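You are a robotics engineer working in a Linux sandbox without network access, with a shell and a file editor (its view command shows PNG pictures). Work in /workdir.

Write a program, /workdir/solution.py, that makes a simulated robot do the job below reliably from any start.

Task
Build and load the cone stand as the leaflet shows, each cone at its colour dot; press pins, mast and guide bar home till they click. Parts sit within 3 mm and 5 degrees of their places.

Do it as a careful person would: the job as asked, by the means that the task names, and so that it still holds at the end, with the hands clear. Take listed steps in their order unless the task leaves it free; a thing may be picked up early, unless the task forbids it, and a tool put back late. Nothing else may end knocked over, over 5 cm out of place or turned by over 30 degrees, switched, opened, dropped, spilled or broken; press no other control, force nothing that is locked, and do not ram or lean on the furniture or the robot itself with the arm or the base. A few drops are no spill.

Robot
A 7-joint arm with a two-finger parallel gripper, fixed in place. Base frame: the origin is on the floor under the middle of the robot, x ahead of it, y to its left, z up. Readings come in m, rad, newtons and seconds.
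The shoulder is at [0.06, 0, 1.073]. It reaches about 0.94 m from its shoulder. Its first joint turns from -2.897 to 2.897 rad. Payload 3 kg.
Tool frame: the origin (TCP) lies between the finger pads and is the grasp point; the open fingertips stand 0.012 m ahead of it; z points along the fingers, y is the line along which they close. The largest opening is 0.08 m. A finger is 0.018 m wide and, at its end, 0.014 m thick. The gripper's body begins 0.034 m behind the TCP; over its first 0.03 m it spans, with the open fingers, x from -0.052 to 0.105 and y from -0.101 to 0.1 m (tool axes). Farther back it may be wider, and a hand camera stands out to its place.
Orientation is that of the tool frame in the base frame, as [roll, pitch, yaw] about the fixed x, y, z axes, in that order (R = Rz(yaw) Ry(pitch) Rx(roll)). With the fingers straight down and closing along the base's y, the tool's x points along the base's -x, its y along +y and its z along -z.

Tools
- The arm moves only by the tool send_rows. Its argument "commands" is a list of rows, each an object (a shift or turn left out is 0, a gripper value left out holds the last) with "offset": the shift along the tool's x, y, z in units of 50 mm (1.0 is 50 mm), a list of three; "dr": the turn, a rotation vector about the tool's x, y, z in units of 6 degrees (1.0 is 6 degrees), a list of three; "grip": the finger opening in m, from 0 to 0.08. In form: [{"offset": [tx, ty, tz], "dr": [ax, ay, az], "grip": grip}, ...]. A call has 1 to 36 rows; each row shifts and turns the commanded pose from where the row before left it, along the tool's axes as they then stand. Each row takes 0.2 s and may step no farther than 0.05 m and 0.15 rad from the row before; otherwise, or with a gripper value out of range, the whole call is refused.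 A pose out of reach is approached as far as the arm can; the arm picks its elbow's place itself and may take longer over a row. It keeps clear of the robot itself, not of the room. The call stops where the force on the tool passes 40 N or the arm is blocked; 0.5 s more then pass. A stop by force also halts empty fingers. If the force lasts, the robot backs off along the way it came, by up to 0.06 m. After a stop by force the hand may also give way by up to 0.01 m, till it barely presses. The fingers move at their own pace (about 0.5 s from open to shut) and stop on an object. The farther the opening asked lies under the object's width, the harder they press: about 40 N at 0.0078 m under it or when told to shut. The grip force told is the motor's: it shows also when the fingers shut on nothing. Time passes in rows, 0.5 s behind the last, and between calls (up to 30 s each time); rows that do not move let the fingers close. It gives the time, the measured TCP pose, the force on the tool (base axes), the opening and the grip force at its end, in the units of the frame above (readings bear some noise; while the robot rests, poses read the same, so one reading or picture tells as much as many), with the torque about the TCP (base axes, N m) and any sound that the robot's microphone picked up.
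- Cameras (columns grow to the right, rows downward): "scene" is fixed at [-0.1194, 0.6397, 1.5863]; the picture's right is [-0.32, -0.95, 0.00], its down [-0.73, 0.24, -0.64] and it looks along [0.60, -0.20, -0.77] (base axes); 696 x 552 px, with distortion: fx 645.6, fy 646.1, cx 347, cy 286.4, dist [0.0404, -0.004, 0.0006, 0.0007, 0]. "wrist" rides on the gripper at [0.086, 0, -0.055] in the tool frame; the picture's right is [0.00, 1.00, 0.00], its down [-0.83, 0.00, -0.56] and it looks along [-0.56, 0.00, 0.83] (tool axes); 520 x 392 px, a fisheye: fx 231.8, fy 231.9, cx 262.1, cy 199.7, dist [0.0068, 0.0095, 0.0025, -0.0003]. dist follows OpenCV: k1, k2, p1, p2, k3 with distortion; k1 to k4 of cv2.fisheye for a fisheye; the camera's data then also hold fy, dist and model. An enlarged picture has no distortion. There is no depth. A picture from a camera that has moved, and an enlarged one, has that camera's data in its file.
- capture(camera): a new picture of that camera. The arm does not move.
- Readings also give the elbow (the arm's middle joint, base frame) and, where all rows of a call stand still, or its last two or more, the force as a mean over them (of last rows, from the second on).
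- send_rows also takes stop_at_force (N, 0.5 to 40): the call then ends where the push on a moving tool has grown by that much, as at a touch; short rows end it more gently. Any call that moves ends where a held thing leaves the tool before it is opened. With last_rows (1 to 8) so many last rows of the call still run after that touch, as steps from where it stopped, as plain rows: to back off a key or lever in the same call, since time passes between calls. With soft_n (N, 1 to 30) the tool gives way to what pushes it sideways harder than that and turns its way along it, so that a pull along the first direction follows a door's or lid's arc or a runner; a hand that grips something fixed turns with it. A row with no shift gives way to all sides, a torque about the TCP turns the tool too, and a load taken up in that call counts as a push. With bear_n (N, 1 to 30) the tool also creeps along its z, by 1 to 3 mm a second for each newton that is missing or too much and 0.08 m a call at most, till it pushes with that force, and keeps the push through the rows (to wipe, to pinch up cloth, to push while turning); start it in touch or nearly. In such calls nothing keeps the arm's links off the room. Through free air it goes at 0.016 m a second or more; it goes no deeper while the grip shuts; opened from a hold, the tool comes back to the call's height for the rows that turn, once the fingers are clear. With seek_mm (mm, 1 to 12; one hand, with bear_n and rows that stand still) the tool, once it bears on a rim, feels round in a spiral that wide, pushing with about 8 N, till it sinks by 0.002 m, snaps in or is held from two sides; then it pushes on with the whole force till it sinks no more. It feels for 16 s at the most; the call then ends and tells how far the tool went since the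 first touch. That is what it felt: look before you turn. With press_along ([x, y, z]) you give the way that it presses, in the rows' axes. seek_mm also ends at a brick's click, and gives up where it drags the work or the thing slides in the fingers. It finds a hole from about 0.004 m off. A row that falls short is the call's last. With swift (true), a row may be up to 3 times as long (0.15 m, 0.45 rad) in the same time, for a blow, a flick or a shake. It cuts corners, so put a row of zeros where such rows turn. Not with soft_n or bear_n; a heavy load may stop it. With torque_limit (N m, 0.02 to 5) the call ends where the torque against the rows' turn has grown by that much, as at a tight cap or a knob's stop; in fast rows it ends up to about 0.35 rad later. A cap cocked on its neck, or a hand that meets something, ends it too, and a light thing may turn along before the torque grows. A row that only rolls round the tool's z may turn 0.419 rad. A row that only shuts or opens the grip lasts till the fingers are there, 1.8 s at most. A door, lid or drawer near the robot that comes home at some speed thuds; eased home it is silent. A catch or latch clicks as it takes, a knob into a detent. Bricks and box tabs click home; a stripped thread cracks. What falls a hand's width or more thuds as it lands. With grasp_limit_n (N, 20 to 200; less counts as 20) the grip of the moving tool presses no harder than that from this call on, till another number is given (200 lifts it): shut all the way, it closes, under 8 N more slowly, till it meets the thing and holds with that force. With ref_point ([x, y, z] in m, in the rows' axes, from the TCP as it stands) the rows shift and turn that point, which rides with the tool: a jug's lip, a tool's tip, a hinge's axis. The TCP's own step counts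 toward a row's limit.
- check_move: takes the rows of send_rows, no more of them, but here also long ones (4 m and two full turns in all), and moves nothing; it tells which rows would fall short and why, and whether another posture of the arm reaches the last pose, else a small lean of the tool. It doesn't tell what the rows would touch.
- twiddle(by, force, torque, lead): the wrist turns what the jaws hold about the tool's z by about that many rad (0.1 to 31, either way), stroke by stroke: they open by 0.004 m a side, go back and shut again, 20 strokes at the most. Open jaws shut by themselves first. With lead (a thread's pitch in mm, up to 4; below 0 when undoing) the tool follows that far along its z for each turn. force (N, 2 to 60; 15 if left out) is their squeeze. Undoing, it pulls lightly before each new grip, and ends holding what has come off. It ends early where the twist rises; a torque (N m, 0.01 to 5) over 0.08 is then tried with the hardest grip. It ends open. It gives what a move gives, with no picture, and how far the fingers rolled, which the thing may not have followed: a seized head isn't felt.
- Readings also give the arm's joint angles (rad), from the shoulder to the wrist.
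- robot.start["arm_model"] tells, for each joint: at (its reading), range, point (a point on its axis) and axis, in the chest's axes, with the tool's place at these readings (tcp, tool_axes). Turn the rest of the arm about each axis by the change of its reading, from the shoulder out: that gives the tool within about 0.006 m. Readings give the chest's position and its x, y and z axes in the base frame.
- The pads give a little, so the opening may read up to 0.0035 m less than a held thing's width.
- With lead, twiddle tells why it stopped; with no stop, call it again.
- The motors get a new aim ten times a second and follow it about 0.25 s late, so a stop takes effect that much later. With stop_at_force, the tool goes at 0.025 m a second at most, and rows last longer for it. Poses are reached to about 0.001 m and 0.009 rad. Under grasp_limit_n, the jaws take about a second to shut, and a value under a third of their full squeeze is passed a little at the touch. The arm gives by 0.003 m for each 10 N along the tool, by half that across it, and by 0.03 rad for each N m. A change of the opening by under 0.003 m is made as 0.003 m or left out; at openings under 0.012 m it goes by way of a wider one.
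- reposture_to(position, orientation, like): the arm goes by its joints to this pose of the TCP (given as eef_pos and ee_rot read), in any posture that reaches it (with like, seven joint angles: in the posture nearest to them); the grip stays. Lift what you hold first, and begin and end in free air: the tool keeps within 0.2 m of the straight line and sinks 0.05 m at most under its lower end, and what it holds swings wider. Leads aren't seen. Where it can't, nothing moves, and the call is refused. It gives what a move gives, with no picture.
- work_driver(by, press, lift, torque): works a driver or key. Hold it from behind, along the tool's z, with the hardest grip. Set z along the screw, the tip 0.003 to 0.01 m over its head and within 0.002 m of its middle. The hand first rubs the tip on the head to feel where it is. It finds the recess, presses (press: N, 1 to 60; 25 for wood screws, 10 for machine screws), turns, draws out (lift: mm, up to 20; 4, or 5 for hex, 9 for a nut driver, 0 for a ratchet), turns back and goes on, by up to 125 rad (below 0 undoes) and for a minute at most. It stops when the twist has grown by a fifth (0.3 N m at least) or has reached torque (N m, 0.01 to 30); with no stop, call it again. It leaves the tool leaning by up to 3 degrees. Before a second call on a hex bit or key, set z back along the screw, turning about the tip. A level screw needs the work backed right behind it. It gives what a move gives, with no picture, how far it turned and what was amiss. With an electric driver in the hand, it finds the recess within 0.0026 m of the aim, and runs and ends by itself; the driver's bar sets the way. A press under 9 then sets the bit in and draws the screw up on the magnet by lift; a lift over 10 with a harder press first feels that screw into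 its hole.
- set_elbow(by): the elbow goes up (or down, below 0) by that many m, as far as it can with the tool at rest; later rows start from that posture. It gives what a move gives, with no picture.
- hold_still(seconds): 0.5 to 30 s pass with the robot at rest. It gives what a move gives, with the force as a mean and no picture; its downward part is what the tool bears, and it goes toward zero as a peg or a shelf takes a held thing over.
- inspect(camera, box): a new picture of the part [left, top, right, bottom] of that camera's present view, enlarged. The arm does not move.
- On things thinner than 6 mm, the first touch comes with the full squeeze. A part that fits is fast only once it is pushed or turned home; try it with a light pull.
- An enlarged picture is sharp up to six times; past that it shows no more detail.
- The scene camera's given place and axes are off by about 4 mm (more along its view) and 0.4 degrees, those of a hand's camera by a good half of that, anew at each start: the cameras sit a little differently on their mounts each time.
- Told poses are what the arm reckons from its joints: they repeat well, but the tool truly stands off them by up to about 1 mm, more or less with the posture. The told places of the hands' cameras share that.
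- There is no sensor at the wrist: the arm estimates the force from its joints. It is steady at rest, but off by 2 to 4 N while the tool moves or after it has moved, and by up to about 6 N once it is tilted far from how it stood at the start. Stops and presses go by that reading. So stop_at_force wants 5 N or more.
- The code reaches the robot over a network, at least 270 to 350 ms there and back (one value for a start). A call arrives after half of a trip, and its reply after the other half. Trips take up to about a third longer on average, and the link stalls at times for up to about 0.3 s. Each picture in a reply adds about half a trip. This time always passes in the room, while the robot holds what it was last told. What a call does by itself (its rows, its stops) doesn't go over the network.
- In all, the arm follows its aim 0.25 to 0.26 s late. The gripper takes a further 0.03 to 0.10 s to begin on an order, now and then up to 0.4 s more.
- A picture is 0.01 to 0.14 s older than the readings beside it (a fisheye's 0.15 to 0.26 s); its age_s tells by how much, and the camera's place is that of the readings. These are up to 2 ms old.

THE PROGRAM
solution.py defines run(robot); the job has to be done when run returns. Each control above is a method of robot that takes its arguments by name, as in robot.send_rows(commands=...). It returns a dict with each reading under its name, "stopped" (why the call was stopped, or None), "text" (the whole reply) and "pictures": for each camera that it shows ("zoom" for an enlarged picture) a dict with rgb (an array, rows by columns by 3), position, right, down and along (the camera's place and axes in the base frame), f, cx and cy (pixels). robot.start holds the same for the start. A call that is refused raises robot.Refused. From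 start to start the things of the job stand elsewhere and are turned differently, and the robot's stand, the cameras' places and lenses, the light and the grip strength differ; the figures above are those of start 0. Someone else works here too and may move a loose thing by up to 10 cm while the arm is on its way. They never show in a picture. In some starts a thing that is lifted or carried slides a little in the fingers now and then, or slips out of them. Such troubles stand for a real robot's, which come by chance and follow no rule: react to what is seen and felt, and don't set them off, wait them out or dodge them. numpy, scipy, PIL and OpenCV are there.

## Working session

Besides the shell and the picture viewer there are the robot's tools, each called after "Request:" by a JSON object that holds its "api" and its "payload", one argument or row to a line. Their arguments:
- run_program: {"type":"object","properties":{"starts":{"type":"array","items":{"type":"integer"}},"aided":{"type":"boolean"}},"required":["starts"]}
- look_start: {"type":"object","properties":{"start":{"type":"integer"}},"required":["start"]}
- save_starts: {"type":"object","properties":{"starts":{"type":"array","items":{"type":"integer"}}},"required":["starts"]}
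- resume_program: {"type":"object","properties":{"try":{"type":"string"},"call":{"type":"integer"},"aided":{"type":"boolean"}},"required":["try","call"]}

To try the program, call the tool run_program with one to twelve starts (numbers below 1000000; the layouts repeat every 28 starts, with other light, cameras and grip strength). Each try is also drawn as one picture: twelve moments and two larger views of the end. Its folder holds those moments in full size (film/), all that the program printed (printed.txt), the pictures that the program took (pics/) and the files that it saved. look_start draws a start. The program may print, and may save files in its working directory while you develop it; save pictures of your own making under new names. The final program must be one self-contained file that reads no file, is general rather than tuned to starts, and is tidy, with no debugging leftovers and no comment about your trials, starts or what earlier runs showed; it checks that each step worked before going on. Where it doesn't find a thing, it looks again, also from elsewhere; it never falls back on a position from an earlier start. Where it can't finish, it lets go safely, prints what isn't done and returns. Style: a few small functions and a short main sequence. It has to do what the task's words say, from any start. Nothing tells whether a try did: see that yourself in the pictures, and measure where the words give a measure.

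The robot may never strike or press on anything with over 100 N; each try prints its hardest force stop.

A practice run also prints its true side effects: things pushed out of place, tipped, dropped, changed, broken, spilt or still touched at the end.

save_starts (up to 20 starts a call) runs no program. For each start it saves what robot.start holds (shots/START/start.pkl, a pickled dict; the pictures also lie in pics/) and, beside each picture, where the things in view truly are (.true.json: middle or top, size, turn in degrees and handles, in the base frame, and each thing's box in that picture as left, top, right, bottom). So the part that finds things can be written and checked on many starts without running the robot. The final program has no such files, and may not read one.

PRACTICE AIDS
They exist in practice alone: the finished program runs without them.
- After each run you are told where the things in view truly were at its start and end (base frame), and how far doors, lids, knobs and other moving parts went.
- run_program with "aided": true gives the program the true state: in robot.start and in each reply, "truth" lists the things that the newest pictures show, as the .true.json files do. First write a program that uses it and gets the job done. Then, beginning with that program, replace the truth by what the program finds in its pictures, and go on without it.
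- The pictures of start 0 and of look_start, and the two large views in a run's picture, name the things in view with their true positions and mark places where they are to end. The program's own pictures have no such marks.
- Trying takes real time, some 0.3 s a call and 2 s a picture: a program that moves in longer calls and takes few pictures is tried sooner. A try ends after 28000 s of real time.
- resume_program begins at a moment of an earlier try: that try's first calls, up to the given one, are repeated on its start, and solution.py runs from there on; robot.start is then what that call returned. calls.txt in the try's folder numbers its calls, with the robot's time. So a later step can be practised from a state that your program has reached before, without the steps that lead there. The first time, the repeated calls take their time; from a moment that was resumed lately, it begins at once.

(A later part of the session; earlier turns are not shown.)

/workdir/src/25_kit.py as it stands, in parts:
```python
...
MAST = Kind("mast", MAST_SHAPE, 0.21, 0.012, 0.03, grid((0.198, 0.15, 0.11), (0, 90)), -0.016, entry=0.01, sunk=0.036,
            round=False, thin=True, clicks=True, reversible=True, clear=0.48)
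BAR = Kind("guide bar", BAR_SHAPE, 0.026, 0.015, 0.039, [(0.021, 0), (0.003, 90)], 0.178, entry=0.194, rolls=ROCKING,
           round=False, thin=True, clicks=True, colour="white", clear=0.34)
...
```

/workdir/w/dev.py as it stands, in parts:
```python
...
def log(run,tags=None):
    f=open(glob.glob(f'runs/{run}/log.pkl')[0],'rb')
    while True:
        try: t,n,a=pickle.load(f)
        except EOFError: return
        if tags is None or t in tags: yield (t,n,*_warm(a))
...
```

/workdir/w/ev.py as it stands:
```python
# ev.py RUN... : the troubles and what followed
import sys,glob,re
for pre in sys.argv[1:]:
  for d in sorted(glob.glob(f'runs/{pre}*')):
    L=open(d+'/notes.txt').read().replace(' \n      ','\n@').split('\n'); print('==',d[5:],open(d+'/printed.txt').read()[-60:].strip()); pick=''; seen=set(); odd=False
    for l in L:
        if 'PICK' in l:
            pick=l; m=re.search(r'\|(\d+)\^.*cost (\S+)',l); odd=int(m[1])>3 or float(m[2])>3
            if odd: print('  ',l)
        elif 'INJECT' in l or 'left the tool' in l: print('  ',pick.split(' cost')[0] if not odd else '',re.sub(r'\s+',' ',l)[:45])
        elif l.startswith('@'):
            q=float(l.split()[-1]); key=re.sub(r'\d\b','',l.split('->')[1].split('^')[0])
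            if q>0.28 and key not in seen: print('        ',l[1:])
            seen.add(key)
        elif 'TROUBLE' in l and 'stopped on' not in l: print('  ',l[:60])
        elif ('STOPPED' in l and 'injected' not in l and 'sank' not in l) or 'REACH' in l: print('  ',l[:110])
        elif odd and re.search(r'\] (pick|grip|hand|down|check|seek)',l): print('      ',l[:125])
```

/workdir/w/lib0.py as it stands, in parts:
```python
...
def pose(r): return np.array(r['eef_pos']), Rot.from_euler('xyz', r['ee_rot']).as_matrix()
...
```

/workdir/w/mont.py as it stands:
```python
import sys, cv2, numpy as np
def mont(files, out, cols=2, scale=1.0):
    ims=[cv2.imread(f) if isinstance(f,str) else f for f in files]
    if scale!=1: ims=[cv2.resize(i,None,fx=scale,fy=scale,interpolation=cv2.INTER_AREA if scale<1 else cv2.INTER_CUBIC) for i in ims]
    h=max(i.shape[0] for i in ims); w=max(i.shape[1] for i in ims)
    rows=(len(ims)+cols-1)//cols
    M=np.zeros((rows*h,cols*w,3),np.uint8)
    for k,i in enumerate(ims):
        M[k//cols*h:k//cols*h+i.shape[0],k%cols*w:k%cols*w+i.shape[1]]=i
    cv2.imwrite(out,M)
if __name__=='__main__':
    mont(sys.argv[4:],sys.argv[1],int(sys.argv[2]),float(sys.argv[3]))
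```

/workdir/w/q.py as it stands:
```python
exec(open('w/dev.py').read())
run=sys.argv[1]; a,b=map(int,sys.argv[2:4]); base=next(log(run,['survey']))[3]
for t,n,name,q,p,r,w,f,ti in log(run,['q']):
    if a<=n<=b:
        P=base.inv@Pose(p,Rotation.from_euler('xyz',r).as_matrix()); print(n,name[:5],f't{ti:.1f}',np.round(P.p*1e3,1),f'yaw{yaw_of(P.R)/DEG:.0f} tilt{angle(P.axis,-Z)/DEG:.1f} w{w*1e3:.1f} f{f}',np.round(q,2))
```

```bash
cd /workdir; python3 w/ev.py 035 | cut -c1-150
```

```text
== 035_start61 ple cone, yellow cone, teal cone, red cone, mast, guide bar
   [56] PICK pin(-35,-102,21|0^158) [62] STOPPED stopped in row 3: the held thing
         pin(-35,-102,21|0^158) -> pin(-35,-101,21|0^135) 0.70
   [157] PICK felt(236,38,-11|0^103) [162] STOPPED stopped in row 4: the held thin
   [170] PICK felt(235,129,-11|0^-116) [175] STOPPED stopped in row 4: the held thin
   [186] TROUBLE it does not sit right
         felt(38,0,4|0^-0) -> felt(39,0,4|0^-0) 0.79
   [224] TROUBLE it is not in sight and within reach
   [258] TROUBLE it is not in sight and within reach
   [290] TROUBLE it is not in sight and within reach
   [322] TROUBLE it is not in sight and within reach
   [354] TROUBLE it is not in sight and within reach
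== 035_start64 The stand is built and loaded.
   [87] PICK felt(236,39,-11|0^72) [92] STOPPED stopped in row 3: the held thing
   [96] TROUBLE it has slipped from the fingers
         felt(236,39,-11|0^72) -> felt(235,39,-11|0^72) 0.69
   [138] PICK felt(328,39,-11|0^91) [143] STOPPED stopped in row 3: the held thin
   [154] PICK felt(235,39,-11|0^16) [159] STOPPED stopped in row 3: the held thin
   [170] PICK felt(328,128,-11|0^146) [175] STOPPED stopped in row 3: the held thin
   [184] PICK felt(235,129,-11|0^-14) [189] STOPPED stopped in row 3: the held thin
   [239] PICK hold(432,-115,-16|98^-9) cost 4.83 rise 2 -9 48
       [241] pick q 0.66 [-1.1  0.3  0.8] 1.3242
       [244] grip 0.0308 32.3 [-0.5  0.1  0.3]
       [247] hand q 0.60 0.60 [ 0.9 -0.3 -1.3] [-0.2 -0.5 -0.2] [ 0.6 -3.2 -0. ] 0.0308 31.9
       [252] down -1.4 of 0.0 [ 0.4 -1.1] [-3.6, -2.2, 3.3] False -180 47
       [255] check q 0.56 [-0.  -1.1 -0.8] [ 0.2  0.1 57.3]
   [255] PICK guid(-29,135,-9|0^-0) [262] STOPPED stopped in row 36: the held thi
         guid(210,-120,-9|0^-0) -> guid(213,-118,-8|7^-1) 0.36
         guid(210,-122,-15|2^-0) -> guid(213,-120,-10|1^-0) 0.44
== 035_start66 The stand is built and loaded.
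   [35] PICK pin(-134,-102,21|0^178) [41] STOPPED stopped in row 7: the held thing
         pin(-46,-52,1|62^58) -> pin(-46,-53,-1|65^62) 0.53
   [91] PICK pin(-46,-53,-1|65^62) cost 3.11 rise 5 62 35
       [93] pick q 0.48 [ 0.3 -0.8 -0.1] 1.3951
       [96] grip 0.0068 34.7 [-0.1 -0.   0.6]
       [98] hand q 0.69 0.69 [ 0.6 -0.5 -0.6] [-0.6 -0.7  0.2] [ 0.1 -1.1  0. ] 0.0068 33.8
       [102] down 2.8 of 0.0 [0.1 0.3] [1.1, 0.7, 1.1] False 180 29
       [109] check q 0.67 [-2.   0.3 -1.1] [ 1.1  0.2 57.3]
   [145] PICK felt(328,38,-11|0^-30) [151] STOPPED stopped in row 15: the held thi
         felt(328,38,-11|0^-30) -> felt(327,38,-11|0^-30) 0.61
   [205] PICK felt(327,38,-11|0^-8) [210] STOPPED stopped in row 4: the held thin
   [233] PICK felt(236,128,-11|0^43) [238] STOPPED stopped in row 4: the held thin
   [246] PICK felt(328,128,-11|0^93) [252] STOPPED stopped in row 3: the held thin
         felt(328,128,-11|0^93) -> felt(327,128,-11|1^93) 0.63
== 035_start67 ithin reach). Not fitted: holder, red cone, mast, guide bar
   [123] PICK felt(328,38,-11|0^111) [128] STOPPED stopped in row 3: the held thin
   [136] PICK felt(236,39,-11|0^144) [141] STOPPED stopped in row 3: the held thin
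   [149] PICK felt(328,130,-11|0^29) [154] STOPPED stopped in row 3: the held thin
   [162] PICK felt(235,129,-11|0^-101) [167] STOPPED stopped in row 4: the held thin
   [300] TROUBLE it does not sit right
         red(117,2,64|1^118) -> red(118,3,62|1^78) 0.68
         hold(560,240,20|0^-180) -> hold(560,240,29|30^90) 0.33
         hold(80,270,-2|0^-180) -> hold(79,266,-4|34^91) 0.39
         hold(85,260,-6|90^-80) -> hold(82,259,-15|36^92) 0.37
   [394] TROUBLE it is not in sight and within reach
         hold(79,266,-6|34^91) -> hold(79,258,-4|34^91) 0.41
         hold(555,240,20|0^-180) -> hold(552,215,43|30^90) 0.39
         hold(565,250,16|90^60) -> hold(570,247,24|30^90) 0.32
   [458] TROUBLE it is not in sight and within reach
         hold(79,258,-6|34^91) -> hold(78,268,4|148^-87) 0.40
         hold(80,270,-2|0^-180) -> hold(80,259,0|34^91) 0.38
         hold(85,260,-6|90^-80) -> hold(80,263,-24|37^93) 0.34
   [522] TROUBLE it is not in sight and within reach
         hold(565,250,16|90^60) -> hold(568,250,22|30^90) 0.34
         hold(85,260,-6|90^-80) -> hold(83,260,-16|36^91) 0.38
   [586] TROUBLE it is not in sight and within reach
         hold(80,270,-2|0^-180) -> hold(83,259,-5|35^92) 0.38
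         hold(565,250,16|90^60) -> hold(564,258,19|30^90) 0.33
         hold(85,260,-6|90^-80) -> hold(77,264,-23|36^92) 0.35
         hold(-5,270,-5|90^50) -> hold(-6,271,-9|46^-119) 0.33
   [650] TROUBLE it is not in sight and within reach
== 035_start68 The stand is built and loaded.
   [93] PICK felt(328,39,-11|0^101) [98] STOPPED stopped in row 4: the held thing
   [122] PICK felt(236,129,-11|0^-111) [127] STOPPED stopped in row 4: the held thin
   [131] TROUBLE it has slipped from the fingers
         felt(236,129,-11|0^-111) -> felt(234,128,-10|0^-111) 0.70
   [182] TROUBLE it has slipped from the fingers
   [230] TROUBLE it has slipped from the fingers
   [289] PICK felt(328,129,-11|0^-61) [296] STOPPED stopped in row 3: the held thin
   [307] TROUBLE it does not sit right
         felt(117,-1,4|0^-0) -> felt(117,0,4|0^-0) 0.79
   [354] PICK hold(76,-94,-2|0^105) [360] STOPPED stopped in row 7: the held thin
         hold(76,-94,-2|0^105) -> hold(73,-93,-1|0^80) 0.74
   [595] TROUBLE it does not go in
         guid(211,-121,-9|0^0) -> guid(211,-118,-10|1^1) 0.47
== 035_start69 it is not in sight and within reach). Not fitted: guide bar
   [88] PICK felt(328,39,-11|0^173) [93] STOPPED stopped in row 4: the held thing
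   [183] PICK hold(406,69,-7|21^1) cost 1.21 rise 0 44 15
       [185] pick q 0.59 [-1.1  0.4  2.4] 1.2766
       [188] grip 0.0327 30.8 [ 0.1 -0.4 -0.1]
       [190] hand q 0.64 0.64 [ 0.1  0.6 -0. ] [ 0.1  0.8 -0. ] [-0.4  0.1 -0. ] 0.0324 31.2
       [192] down 9.2 of 8.7 [-0.6 -0.5] [0.3, 1.1, 1.8] False 75 11
       [195] check q 0.51 [-0.3 -2.1  1.3] [-0.3 -0.8 57.3]
   [210] TROUBLE it is not where it was put
         guid(210,-120,-9|0^-0) -> guid(211,-153,-16|169^-4) 0.29
         guid(196,-159,-54|23^180) -> guid(190,-156,-37|6^177) 0.29
   [340] TROUBLE it is not in sight and within reach
         guid(190,-156,-37|6^177) -> guid(185,-156,-38|5^177) 0.29
         guid(220,-159,-33|9^180) -> guid(215,-159,-43|0^-180) 0.30
         guid(184,-158,-26|10^-1) -> guid(197,-155,-24|17^-3) 0.30
   [386] TROUBLE it is not in sight and within reach
   [432] TROUBLE it is not in sight and within reach
   [478] TROUBLE it is not in sight and within reach
   [524] TROUBLE it is not in sight and within reach
== 035_start85 ple cone, yellow cone, teal cone, red cone, mast, guide bar
   [91] PICK felt(328,39,-11|0^81) [96] STOPPED stopped in row 3: the held thing
   [104] TROUBLE it does not sit right
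         felt(-117,0,4|0^-0) -> felt(-117,-0,4|0^-0) 0.76
   [158] PICK felt(-117,-0,4|0^-108) cost 6.72 rise 8 -153 50
       [160] pick q 0.59 [-0.3 -0.4 -0.1] 0.5066
    [163] STOPPED stopped in row 3: the held thin
       [164] grip 0.0524 1.4 [-0.1  0.4  0.1]
       [167] hand q 0.59 0.59 [ 0.3  0.2 -0.2] [ 0.4  0.2 -0.1] [0.  0.4 0. ] 0.0524 1.3
       [169] down 42.4 of 42.2 [ 0.5 -1.5] [1.6, 0.4, 2.0] False 30 49
       [172] check q 0.56 [ 1.4 -2.2 -0.6] [-0.1  0.2 57.3]
   [172] TROUBLE it does not sit right
         felt(-115,5,4|0^-0) -> felt(-116,0,4|0^0) 0.77
   [210] PICK felt(-116,0,4|0^158) cost 6.70 rise 8 -157 50
       [212] pick q 0.60 [-0.4 -0.2 -0.1] 0.1777
    [215] STOPPED stopped in row 4: the held thin
       [216] grip 0.052 1.6 [-0.3  0.5 -0.2]
       [219] hand q 0.59 0.59 [-0.5  0.   0.4] [-0.7  0.1  0.2] [-0.1 -1.2 -0.1] 0.052 1.2
       [222] down 42.3 of 42.7 [-0.2 -0.7] [1.8, -1.2, 0.2] False 30 51
       [225] check q 0.56 [ 1.3 -1.7 -0.5] [-0.2  0.2 57.3]
   [225] PICK felt(236,39,-11|0^152) [230] STOPPED stopped in row 4: the held thin
   [238] PICK felt(235,129,-11|0^-18) [243] STOPPED stopped in row 2: the held thin
   [254] TROUBLE it does not sit right
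         felt(39,-0,4|0^-0) -> felt(39,-0,4|0^-0) 0.79
   [298] TROUBLE it is not in sight and within reach
         felt(-400,-210,-18|0^-0) -> felt(-436,-213,-46|152^-10) 0.30
   [336] TROUBLE it is not in sight and within reach
   [374] TROUBLE it is not in sight and within reach
   [412] TROUBLE it is not in sight and within reach
   [456] TROUBLE it is not in sight and within reach
== 035_start86 The stand is built and loaded.
   [67] TROUBLE it does not sit right
         pin(39,3,29|1^-75) -> pin(39,1,28|1^80) 0.75
         pin(27,-6,-2|20^23) -> pin(39,0,-5|2^68) 0.30
   [132] TROUBLE it does not sit right
         pin(117,3,28|1^-64) -> pin(117,1,27|2^73) 0.71
   [178] PICK felt(328,38,-11|0^67) [183] STOPPED stopped in row 3: the held thin
   [194] PICK felt(235,39,-11|0^143) [199] STOPPED stopped in row 4: the held thin
   [208] PICK felt(327,128,-11|0^108) [213] STOPPED stopped in row 4: the held thin
   [221] PICK felt(235,128,-11|0^-153) [226] STOPPED stopped in row 3: the held thin
   [238] TROUBLE it is no longer where it was
         hold(350,-25,-12|0^0) -> hold(349,-21,-1|0^160) 0.63
         hold(85,275,-5|90^40) -> hold(79,263,-5|35^97) 0.38
   [347] PICK hold(82,-166,-8|17^-104) cost 1.02 rise 0 105 10
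       [349] pick q 0.49 [-0.9  0.1  1. ] 0.5269
       [352] grip 0.033 35.7 [ 0.2  0.1 -0.1]
       [356] hand q 0.44 0.44 [ 0.2  0.5 -0.3] [ 0.   0.6 -0.3] [-0.2 -0.3  0. ] 0.033 36.2
       [359] down 4.8 of 4.7 [0.5 0.1] [-0.3, -0.9, -1.1] False 42 22
       [362] check q 0.36 [0.1 0.4 0.5] [ 0.1 -0.2 57.3]
```

```bash
cd /workdir && for s in 85 61 66; do echo == $s; grep -A7 "PICK felt" runs/035_start$s/notes.txt | grep -v "^--\|PICK hold\|^      " | cut -c1-125 | head -34; done
```

```text
== 85
[91] PICK felt(328,39,-11|0^81) cost 0.68 rise 0 66 0
[93] pick q 0.70 [-0.9  0.5 -0.1] 0.1564
[96]   STOPPED stopped in row 3: the held thing left the tool; the commanded pose is now the measured one
[97] grip 0.0503 2.6 [-0.1 -0.8  0.5]
[99] hand q 0.59 0.59 [-0.1  0.2  1. ] [-0.2  0.   1. ] [ 1.  -0.9 -0. ] 0.0503 1.4
[101] down 30.7 of 30.6 [0.1 0.1] [1.4, -1.2, 1.4] False 120 1
[104] check q 0.72 [ 1.  -2.6 -0.1] [-0.1  0.2 57.3]
[104] TROUBLE it does not sit right
[158] PICK felt(-117,-0,4|0^-108) cost 6.72 rise 8 -153 50
[160] pick q 0.59 [-0.3 -0.4 -0.1] 0.5066
[163]   STOPPED stopped in row 3: the held thing left the tool; the commanded pose is now the measured one
[164] grip 0.0524 1.4 [-0.1  0.4  0.1]
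[167] hand q 0.59 0.59 [ 0.3  0.2 -0.2] [ 0.4  0.2 -0.1] [0.  0.4 0. ] 0.0524 1.3
[169] down 42.4 of 42.2 [ 0.5 -1.5] [1.6, 0.4, 2.0] False 30 49
[172] check q 0.56 [ 1.4 -2.2 -0.6] [-0.1  0.2 57.3]
[172] TROUBLE it does not sit right
[210] PICK felt(-116,0,4|0^158) cost 6.70 rise 8 -157 50
[212] pick q 0.60 [-0.4 -0.2 -0.1] 0.1777
[215]   STOPPED stopped in row 4: the held thing left the tool; the commanded pose is now the measured one
[216] grip 0.052 1.6 [-0.3  0.5 -0.2]
[219] hand q 0.59 0.59 [-0.5  0.   0.4] [-0.7  0.1  0.2] [-0.1 -1.2 -0.1] 0.052 1.2
[222] down 42.3 of 42.7 [-0.2 -0.7] [1.8, -1.2, 0.2] False 30 51
[225] check q 0.56 [ 1.3 -1.7 -0.5] [-0.2  0.2 57.3]
[225] PICK felt(236,39,-11|0^152) cost 0.69 rise 0 77 0
[227] pick q 0.68 [-0.  -0.2  0. ] 0.2939
[230]   STOPPED stopped in row 4: the held thing left the tool; the commanded pose is now the measured one
[231] grip 0.0524 1.5 [-0.6 -0.1 -0.1]
[233] hand q 0.62 0.62 [-0.3  0.1  0.1] [-0.3  0.1  0.1] [-0.  -0.1  0. ] 0.0524 1.4
[235] down 31.2 of 31.2 [ 0.4 -0.5] [1.3, 1.1, 0.6] False 120 1
[238] check q 0.71 [ 0.6 -1.7 -0.2] [-0.   0.  57.3]
[238] PICK felt(235,129,-11|0^-18) cost 1.25 rise 0 132 10
[240] pick q 0.66 [ 0.2 -0.7 -0. ] 0.1452
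[243]   STOPPED stopped in row 2: the held thing left the tool; the commanded pose is now the measured one
[244] grip 0.0513 1.0 [0.3 0.4 0.1]
== 61
[142] PICK felt(328,38,-11|0^39) cost 0.68 rise 0 69 0
[144] pick q 0.65 [-0.9  2.1 -0.1] 0.1705
[147] grip 0.0525 1.3 [0.3 0.4 0.4]
[149] hand q 0.67 0.67 [-0.   0.7 -0.1] [-0.   0.7 -0.1] [-0.3  0.2  0. ] 0.0525 1.4
[154] down 30.5 of 30.7 [-0.  -0.8] [-1.2, 0.7, 0.3] False 120 2
[157] check q 0.68 [ 0.3 -2.4 -0.4] [-0.1 -0.1 57.3]
[157] PICK felt(236,38,-11|0^103) cost 0.68 rise 0 73 0
[159] pick q 0.65 [-1.2  1.3  0.2] 0.3091
[162]   STOPPED stopped in row 4: the held thing left the tool; the commanded pose is now the measured one
[163] grip 0.0517 1.8 [0.1 0.  0.3]
[165] hand q 0.57 0.57 [-0.2  0.7 -0.5] [-0.1  0.7 -0.5] [0.2 0.4 0. ] 0.0517 1.7
[167] down 30.5 of 30.8 [ 0.8 -0.7] [-1.1, 0.5, 1.0] False 120 2
[170] check q 0.69 [ 1.3 -1.9 -0.2] [-0.2  0.3 57.3]
[170] PICK felt(235,129,-11|0^-116) cost 1.05 rise 0 139 10
[172] pick q 0.62 [-0.9  0.1 -0. ] 0.1977
[175]   STOPPED stopped in row 4: the held thing left the tool; the commanded pose is now the measured one
[176] grip 0.0516 1.7 [-0.1  0.2 -0.4]
[178] hand q 0.61 0.61 [-0.1  0.7  0.2] [-0.   0.8  0.2] [-0.5  0.2  0.1] 0.0516 1.8
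[183] down 32.0 of 32.3 [-0.2 -1.8] [-1.5, 0.5, 1.5] False 165 11
[186] check q 0.68 [-0.6 -3.1 -0.6] [-0.1  0.  57.3]
[186] TROUBLE it does not sit right
== 66
[145] PICK felt(328,38,-11|0^-30) cost 0.68 rise 0 60 0
[147] pick q 0.70 [-0.8  0.3  0.1] 0.0766
[150] grip 0.0521 2.5 [-0.2  0.6 -0.3]
[151]   STOPPED stopped in row 15: the held thing left the tool; the commanded pose is now the measured one
[151] TROUBLE the arm was stopped on its way
[205] found 
[205] PICK felt(327,38,-11|0^-8) cost 0.68 rise 0 67 0
[207] pick q 0.72 [ 0.5 -0.2  0.1] 0.1808
[210]   STOPPED stopped in row 4: the held thing left the tool; the commanded pose is now the measured one
[211] grip 0.0521 1.9 [0.3 0.  0.1]
[213] hand q 0.67 0.67 [-0.4 -0.8  0.6] [-0.3 -0.7  0.6] [-0.9  0.6  0. ] 0.0521 1.0
[215] down 31.5 of 31.0 [ 0.1 -0.1] [-1.1, -0.7, 1.1] False 120 2
[218] check q 0.72 [-0.  -1.2 -0. ] [ 0.2 -0.1 57.3]
[218] PICK felt(236,39,-11|0^-72) cost 0.68 rise 0 78 0
[220] pick q 0.69 [-0.7  0.1  0.1] 0.0512
[223] grip 0.0524 2.1 [0.2 0.4 0.6]
[225] hand q 0.66 0.66 [ 0.2 -0.7  0.5] [ 0.2 -0.6  0.5] [-0.4 -0.   0. ] 0.0524 1.9
[230] down 30.8 of 30.5 [1.3 0.4] [-1.5, -1.0, 0.1] False 120 1
[233] check q 0.72 [1.2 0.  0.5] [ 0.2  0.  57.3]
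[233] PICK felt(236,128,-11|0^43) cost 0.96 rise 0 133 10
[235] pick q 0.68 [-0.6  1.3 -0.1] 0.0757
[238]   STOPPED stopped in row 4: the held thing left the tool; the commanded pose is now the measured one
[239] grip 0.0517 1.0 [-0.1 -0.2  0. ]
[241] hand q 0.49 0.49 [ 0.1 -0.7  0.7] [ 0.1 -0.8  0.8] [ 0.1 -0.1 -0. ] 0.0517 1.3
[243] down 30.8 of 31.1 [ 0.6 -0.5] [0.2, -0.9, 1.6] False -165 10
[246] check q 0.69 [-0.1 -1.  -0.4] [ 0.  -0.  57.3]
[246] PICK felt(328,128,-11|0^93) cost 1.05 rise 0 63 10
[248] pick q 0.69 [-1.1  0.5 -0. ] 0.0754
[251] grip 0.0521 1.9 [-0.2 -0.3 -0.1]
[252]   STOPPED stopped in row 3: the held thing left the tool; the commanded pose is now the measured one
[252] TROUBLE the arm was stopped on its way
[306] found 
[306] PICK felt(327,128,-11|0^-8) cost 1.03 rise 0 67 10
[308] pick q 0.70 [ 0.8  0.3 -0.1] 0.0801
```

```bash
cd /workdir && grep -A12 "PICK guid" runs/035_start69/notes.txt | cut -c1-140 | head -16; echo; grep -A22 "PICK guid" runs/035_start68/notes.txt | grep -v "^      " | cut -c1-140 | tail -42; python3 w/q.py 035_start69 197 210 | cut -c1-90; cat w/show.py
```

```text
[195] PICK guid(-30,135,-9|0^0) cost 2.23 rise 0 -180 10
[198] pick q 0.48 [ 1.6 -2.5  1.1] 0.18
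[201] grip 0.0153 30.9 [ 0.1 -0.2  0.6]
[205] hand q 0.44 0.44 [ 2.  -0.1 -0.8] [ 1.9  0.2 -0.8] [-0.7 -0.   0. ] 0.0153 30.6
[210] check q 0.00 [ 0.2 -0.1  0. ] [-0.4 -0.  57.3]
[210] TROUBLE it is not where it was put
[262] found 
      guid(-30,135,-9|0^0) -> guid(-34,178,-7|145^1) 0.00 
      guid(210,-120,-9|0^-0) -> guid(211,-153,-16|169^-4) 0.29 
      guid(222,-158,-34|2^180) -> guid(214,-161,-41|5^180) 0.28 
      guid(239,-159,-62|15^-179) -> guid(231,-159,-50|4^-180) 0.27 
      guid(196,-159,-54|23^180) -> guid(190,-156,-37|6^177) 0.29
[262] PICK yell(-242,85,33|0^-97) cost 0.00 rise 0 115 0

[514] PICK yell(-215,31,33|0^-45) cost 0.02 rise 0 106 0
[516] pick q 0.65 [-0.7 -1.1  0.7] 0.4137
[519] grip 0.0452 35.9 [ 0.4 -0.2  0.7]
[521] hand q 0.62 0.62 [ 0.2  1.6 -0.5] [ 0.3 -0.  -0.5] [ 1.1  0.1 -0. ] 0.0452 36.4
[526] down 0.9 of 0.0 [-0.6  0.1] [0.5, -0.9, -0.4] False 135 2
[529] check q 0.69 [ 0.1 -0.9  0.2] [-0.3  0.2 57.3]
--
[564] PICK guid(211,-121,-9|0^0) cost 0.19 rise 0 0 0
[567] pick q 0.50 [-1.7  0.3 -0.5] 0.6468
[570] grip 0.0153 35.8 [ 0.1  0.  -0.3]
[573] hand q 0.42 0.42 [ 5.4  1.8 -1.3] [ 5.2  1.8 -1.3] [-0.1 -0.5 -0.2] 0.0153 35.9
[578] seek None
[578] down 16.0 of 0.0 [-3.7  0.5] [-2.5, -4.3, 8.1] False -180 1
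[581] hand q 0.43 0.43 [ 0.5 -0.1 -0.6] [ 0.6 -0.1 -0.6] [-0.2  0.2  0.2] 0.0153 36.2
[586] seek None
[586] down 16.0 of 0.0 [-3.5 -1.2] [-3.4, -4.8, 8.1] False -180 1
[589] hand q 0.42 0.42 [-1.9 -0.1 -0.1] [-1.9 -0.1 -0.1] [ 0.2 -0.2  0. ] 0.0153 35.7
[595] seek None
[595] down 16.1 of 0.0 [-3.8 -0.5] [-2.3, -3.9, 5.4] False -180 1
[595] TROUBLE it does not go in
[649] found 
[649] PICK guid(211,-118,-9|0^1) cost 0.19 rise 0 1 0
[652] pick q 0.48 [-1.9  1.2 -0.5] 0.1839
[655] grip 0.0153 35.7 [-0.1  0.4 -0.2]
[658] hand q 0.42 0.42 [ 3.6  1.5 -0. ] [ 3.6  1.5 -0. ] [0.1 0.1 0. ] 0.0153 36.1
[661] seek None
[661] down 15.4 of 0.0 [-3.1 -0.7] [0.1, -4.8, 7.6] False -180 1
[664] hand q 0.43 0.43 [ 0.  -0.  -0.5] [ 0.1 -0.  -0.5] [0.  0.3 0. ] 0.0153 35.7
[670] seek None
[670] down 16.0 of 0.0 [-3.7 -0.3] [-0.4, -4.4, 8.1] False -180 1
[673] hand q 0.43 0.43 [-3.7 -0.   0. ] [-3.7 -0.1  0. ] [ 0.1 -0.1 -0. ] 0.0153 35.8
[679]   STOPPED stopped in row 2: it sank and bears again, or is held from two sides; the commanded pose is now the measured one
[679] seek stopped in row 2: it sank and bears again, or is held from two sides; the commanded pose is now the measured one
[679] down 1.4 of 0.0 [ 3.  -1.6] [0.1, -1.1, 0.2] False -180 1
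[680] press [ 1.3 -2.5  1.3] [0.5, -8.2, 6.9] False
[681] press [ 1.7 -1.5  1.3] [2.1, -10.2, 10.7] False
[682] press [ 1.8 -1.1  1.1] [3.8, -12.5, 15.0] False
[683] press [ 1.7 -1.   1.1] [7.1, -14.5, 19.4] False
[684] press [ 1.7 -0.7  0.9] [10.1, -16.6, 24.7] False
[685]   HEARD snap
[685] press [ 2.1 -0.5 -0.1] [12.2, -18.1, 27.3] True
[689] check q 0.38 [ 0.7 -1.1 -0.6] [-0.5  0.3 57.3]
199 send_ t378.1 [-28.4 131.5  52.1] yaw-180 tilt10.3 w38.4 f0.0 [ 0.59  0.68  0.24  1.83 
200 send_ t381.2 [-28.  131.2  -0.6] yaw-180 tilt10.3 w38.4 f0.0 [ 0.62  0.79  0.2   1.8  
201 send_ t383.1 [-28.1 131.2  -0.2] yaw-180 tilt10.3 w15.3 f30.9 [ 0.62  0.79  0.2   1.8 
202 send_ t391.2 [ 209.5 -121.5   19.2] yaw0 tilt0.1 w15.3 f30.3 [ 0.63  0.38 -0.26  2.46 
203 send_ t392.2 [ 209.5 -121.6   19.5] yaw0 tilt0.1 w15.3 f30.6 [ 0.63  0.38 -0.26  2.46 
206 send_ t394.7 [ 210.8 -121.7   16.5] yaw0 tilt0.6 w15.3 f31.2 [ 0.63  0.39 -0.27  2.45 
207 send_ t396.7 [ 210.7 -122.    -2.1] yaw0 tilt0.6 w15.3 f31.0 [ 0.61  0.44 -0.23  2.43 
208 send_ t398.6 [ 210.7 -122.    -2.1] yaw0 tilt0.6 w39.3 f0.0 [ 0.61  0.44 -0.23  2.43  
209 send_ t400.2 [ 210.7 -121.7   58. ] yaw0 tilt0.6 w39.3 f0.0 [ 0.69  0.27 -0.34  2.47  
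# show.py RUN tags calls... : overlays (red = guess, green = fit)
exec(open('w/dev.py').read())
run,tags=sys.argv[1],sys.argv[2].split(','); calls=list(map(int,sys.argv[3:])); ims=[]
for t,n,vs,a,b in log(run,tags):
    if not calls or n in calls:
        im=draw(vs[0],[(a.kind.shape,a.pose,(0,0,255)),(b.kind.shape,b.pose)]); cv2.putText(im,f'{t} {n}',(5,20),0,0.7,(255,255,0),2); ims.append(im)
mont(ims,'w/a.png',3 if len(ims)<=6 else 4,1 if len(ims)<=6 else 0.8)
```

```bash
cd /workdir && python3 w/show.py 035_start69 hand,check,pick 198 205 210 && cp w/a.png w/a1.png && python3 w/show.py 035_start68 hand,check,pick 567 573 589 658 673 689 && python3 w/mont.py w/m.png 1 0.9 w/a1.png w/a.png; python3 w/q.py 035_start69 208 212 | cut -c1-90; grep "^20[6-9]\|^21[01]" runs/035_start69/calls.txt;  grep -n "HEARD" runs/035_start69/notes.txt | tail -4
```

```text
208 send_ t398.6 [ 210.7 -122.    -2.1] yaw0 tilt0.6 w39.3 f0.0 [ 0.61  0.44 -0.23  2.43  
209 send_ t400.2 [ 210.7 -121.7   58. ] yaw0 tilt0.6 w39.3 f0.0 [ 0.69  0.27 -0.34  2.47  
211 send_ t405.2 [-143.5   28.7  253.1] yaw15 tilt0.1 w79.2 f0.1 [ 1.04  0.17 -0.02  1.97 
206 394.7 s send_rows
207 396.7 s send_rows
208 398.6 s send_rows
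209 400.2 s send_rows
210 400.5 s inspect
211 405.2 s send_rows
20:[49]   HEARD snap
30:[67]   HEARD snap
40:[84]   HEARD snap
135:[336]   HEARD snap
```

View /workdir/w/m.png

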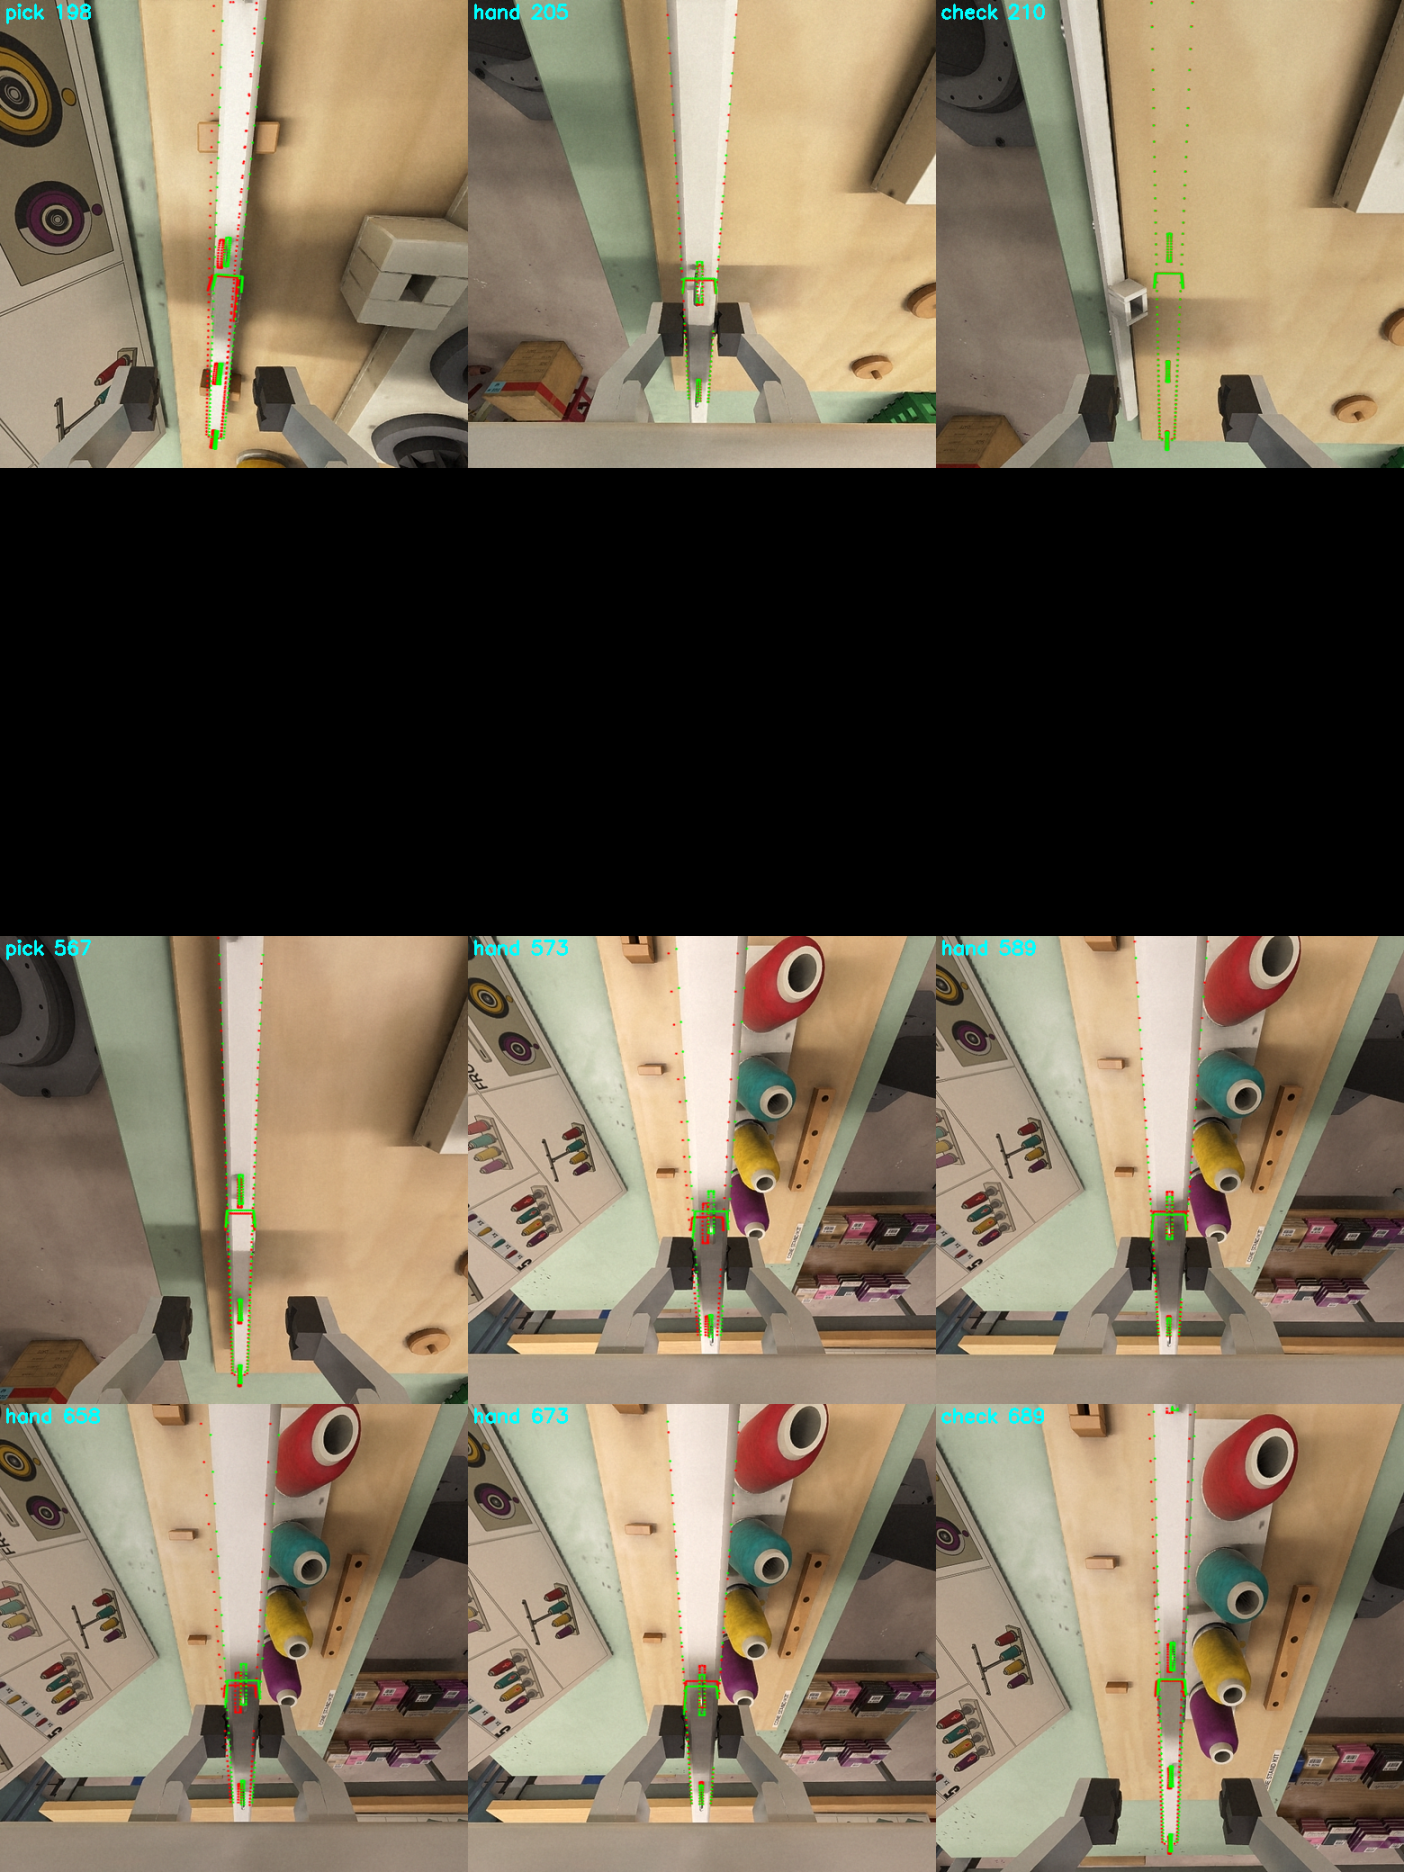

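```bash
cd /workdir && cat > w/t41.py <<'EOF'
# errors of bar / mast fits against the truth (base axes, mm)
exec(open('w/dev.py').read())
for d in sorted(glob.glob('runs/019_*')+glob.glob('runs/035_*')):
    run=d[5:]; T={}; recs=[]; base=None
    for r in log(run,['truth','pick','hand','check','survey']):
        if r[0]=='truth': T[r[1]]=r[2]
        elif r[0]=='survey': base=base or r[3]
        elif r[3].kind in (BAR,MAST): recs.append((r[0],r[1],r[3],r[4]))
    out=[]
    for t,n,a,b in recs:
        th=[x for m in (n-1,n) if m in T for x in eval(T[m]) if x['name']==('thread guide bar' if a.kind is BAR else 'guide mast')]
        if not th: continue
        c=np.array(th[-1]['centre']); f=lambda p:base.R.T@(p.pose(Z*(0.0187 if p.kind is BAR else .105))-c)*1e3
        if a.kind is BAR or t=='check': out.append(f"{t[0]}{'' if a.kind is BAR else 'M'}{n}:{f(a)[0]:.1f}>{f(b)[0]:.1f},{f(b)[1]:.1f},{f(b)[2]:.1f}")
    print(run[4:],*out)
EOF
python3 w/t41.py; grep -h -A9 "PICK mast" runs/035*/notes.txt | grep "check\|down" | cut -c1-90
```

```text
start29
start33
start38
start39
start40
start57
start61
start64
start66
start67
start68
start69
start85
start86
[385] down 1.8 of 0.0 [ 0.2 -0.1] [-0.9, -0.4, 0.3] False -180 1
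[459] down 1.3 of 0.0 [-0.4  0.7] [0.6, -1.7, 3.0] False 90 10
[556] down 1.6 of 0.0 [-0.2  0.7] [-1.5, -0.1, 1.1] False 90 10
[333] down 1.6 of 0.0 [1.3 0.3] [0.1, 0.9, 0.9] False 0 0
[340] check q 0.58 [-0.5  0.3  0.3] [ 0.3  0.  57.3]
[442] down 25.8 of 0.0 [-0.7  0.6] [0.2, -2.2, 5.4] False -180 0
[447] down 1.4 of 0.0 [-0.9 -0.3] [0.2, -0.8, -0.1] False 180 0
```

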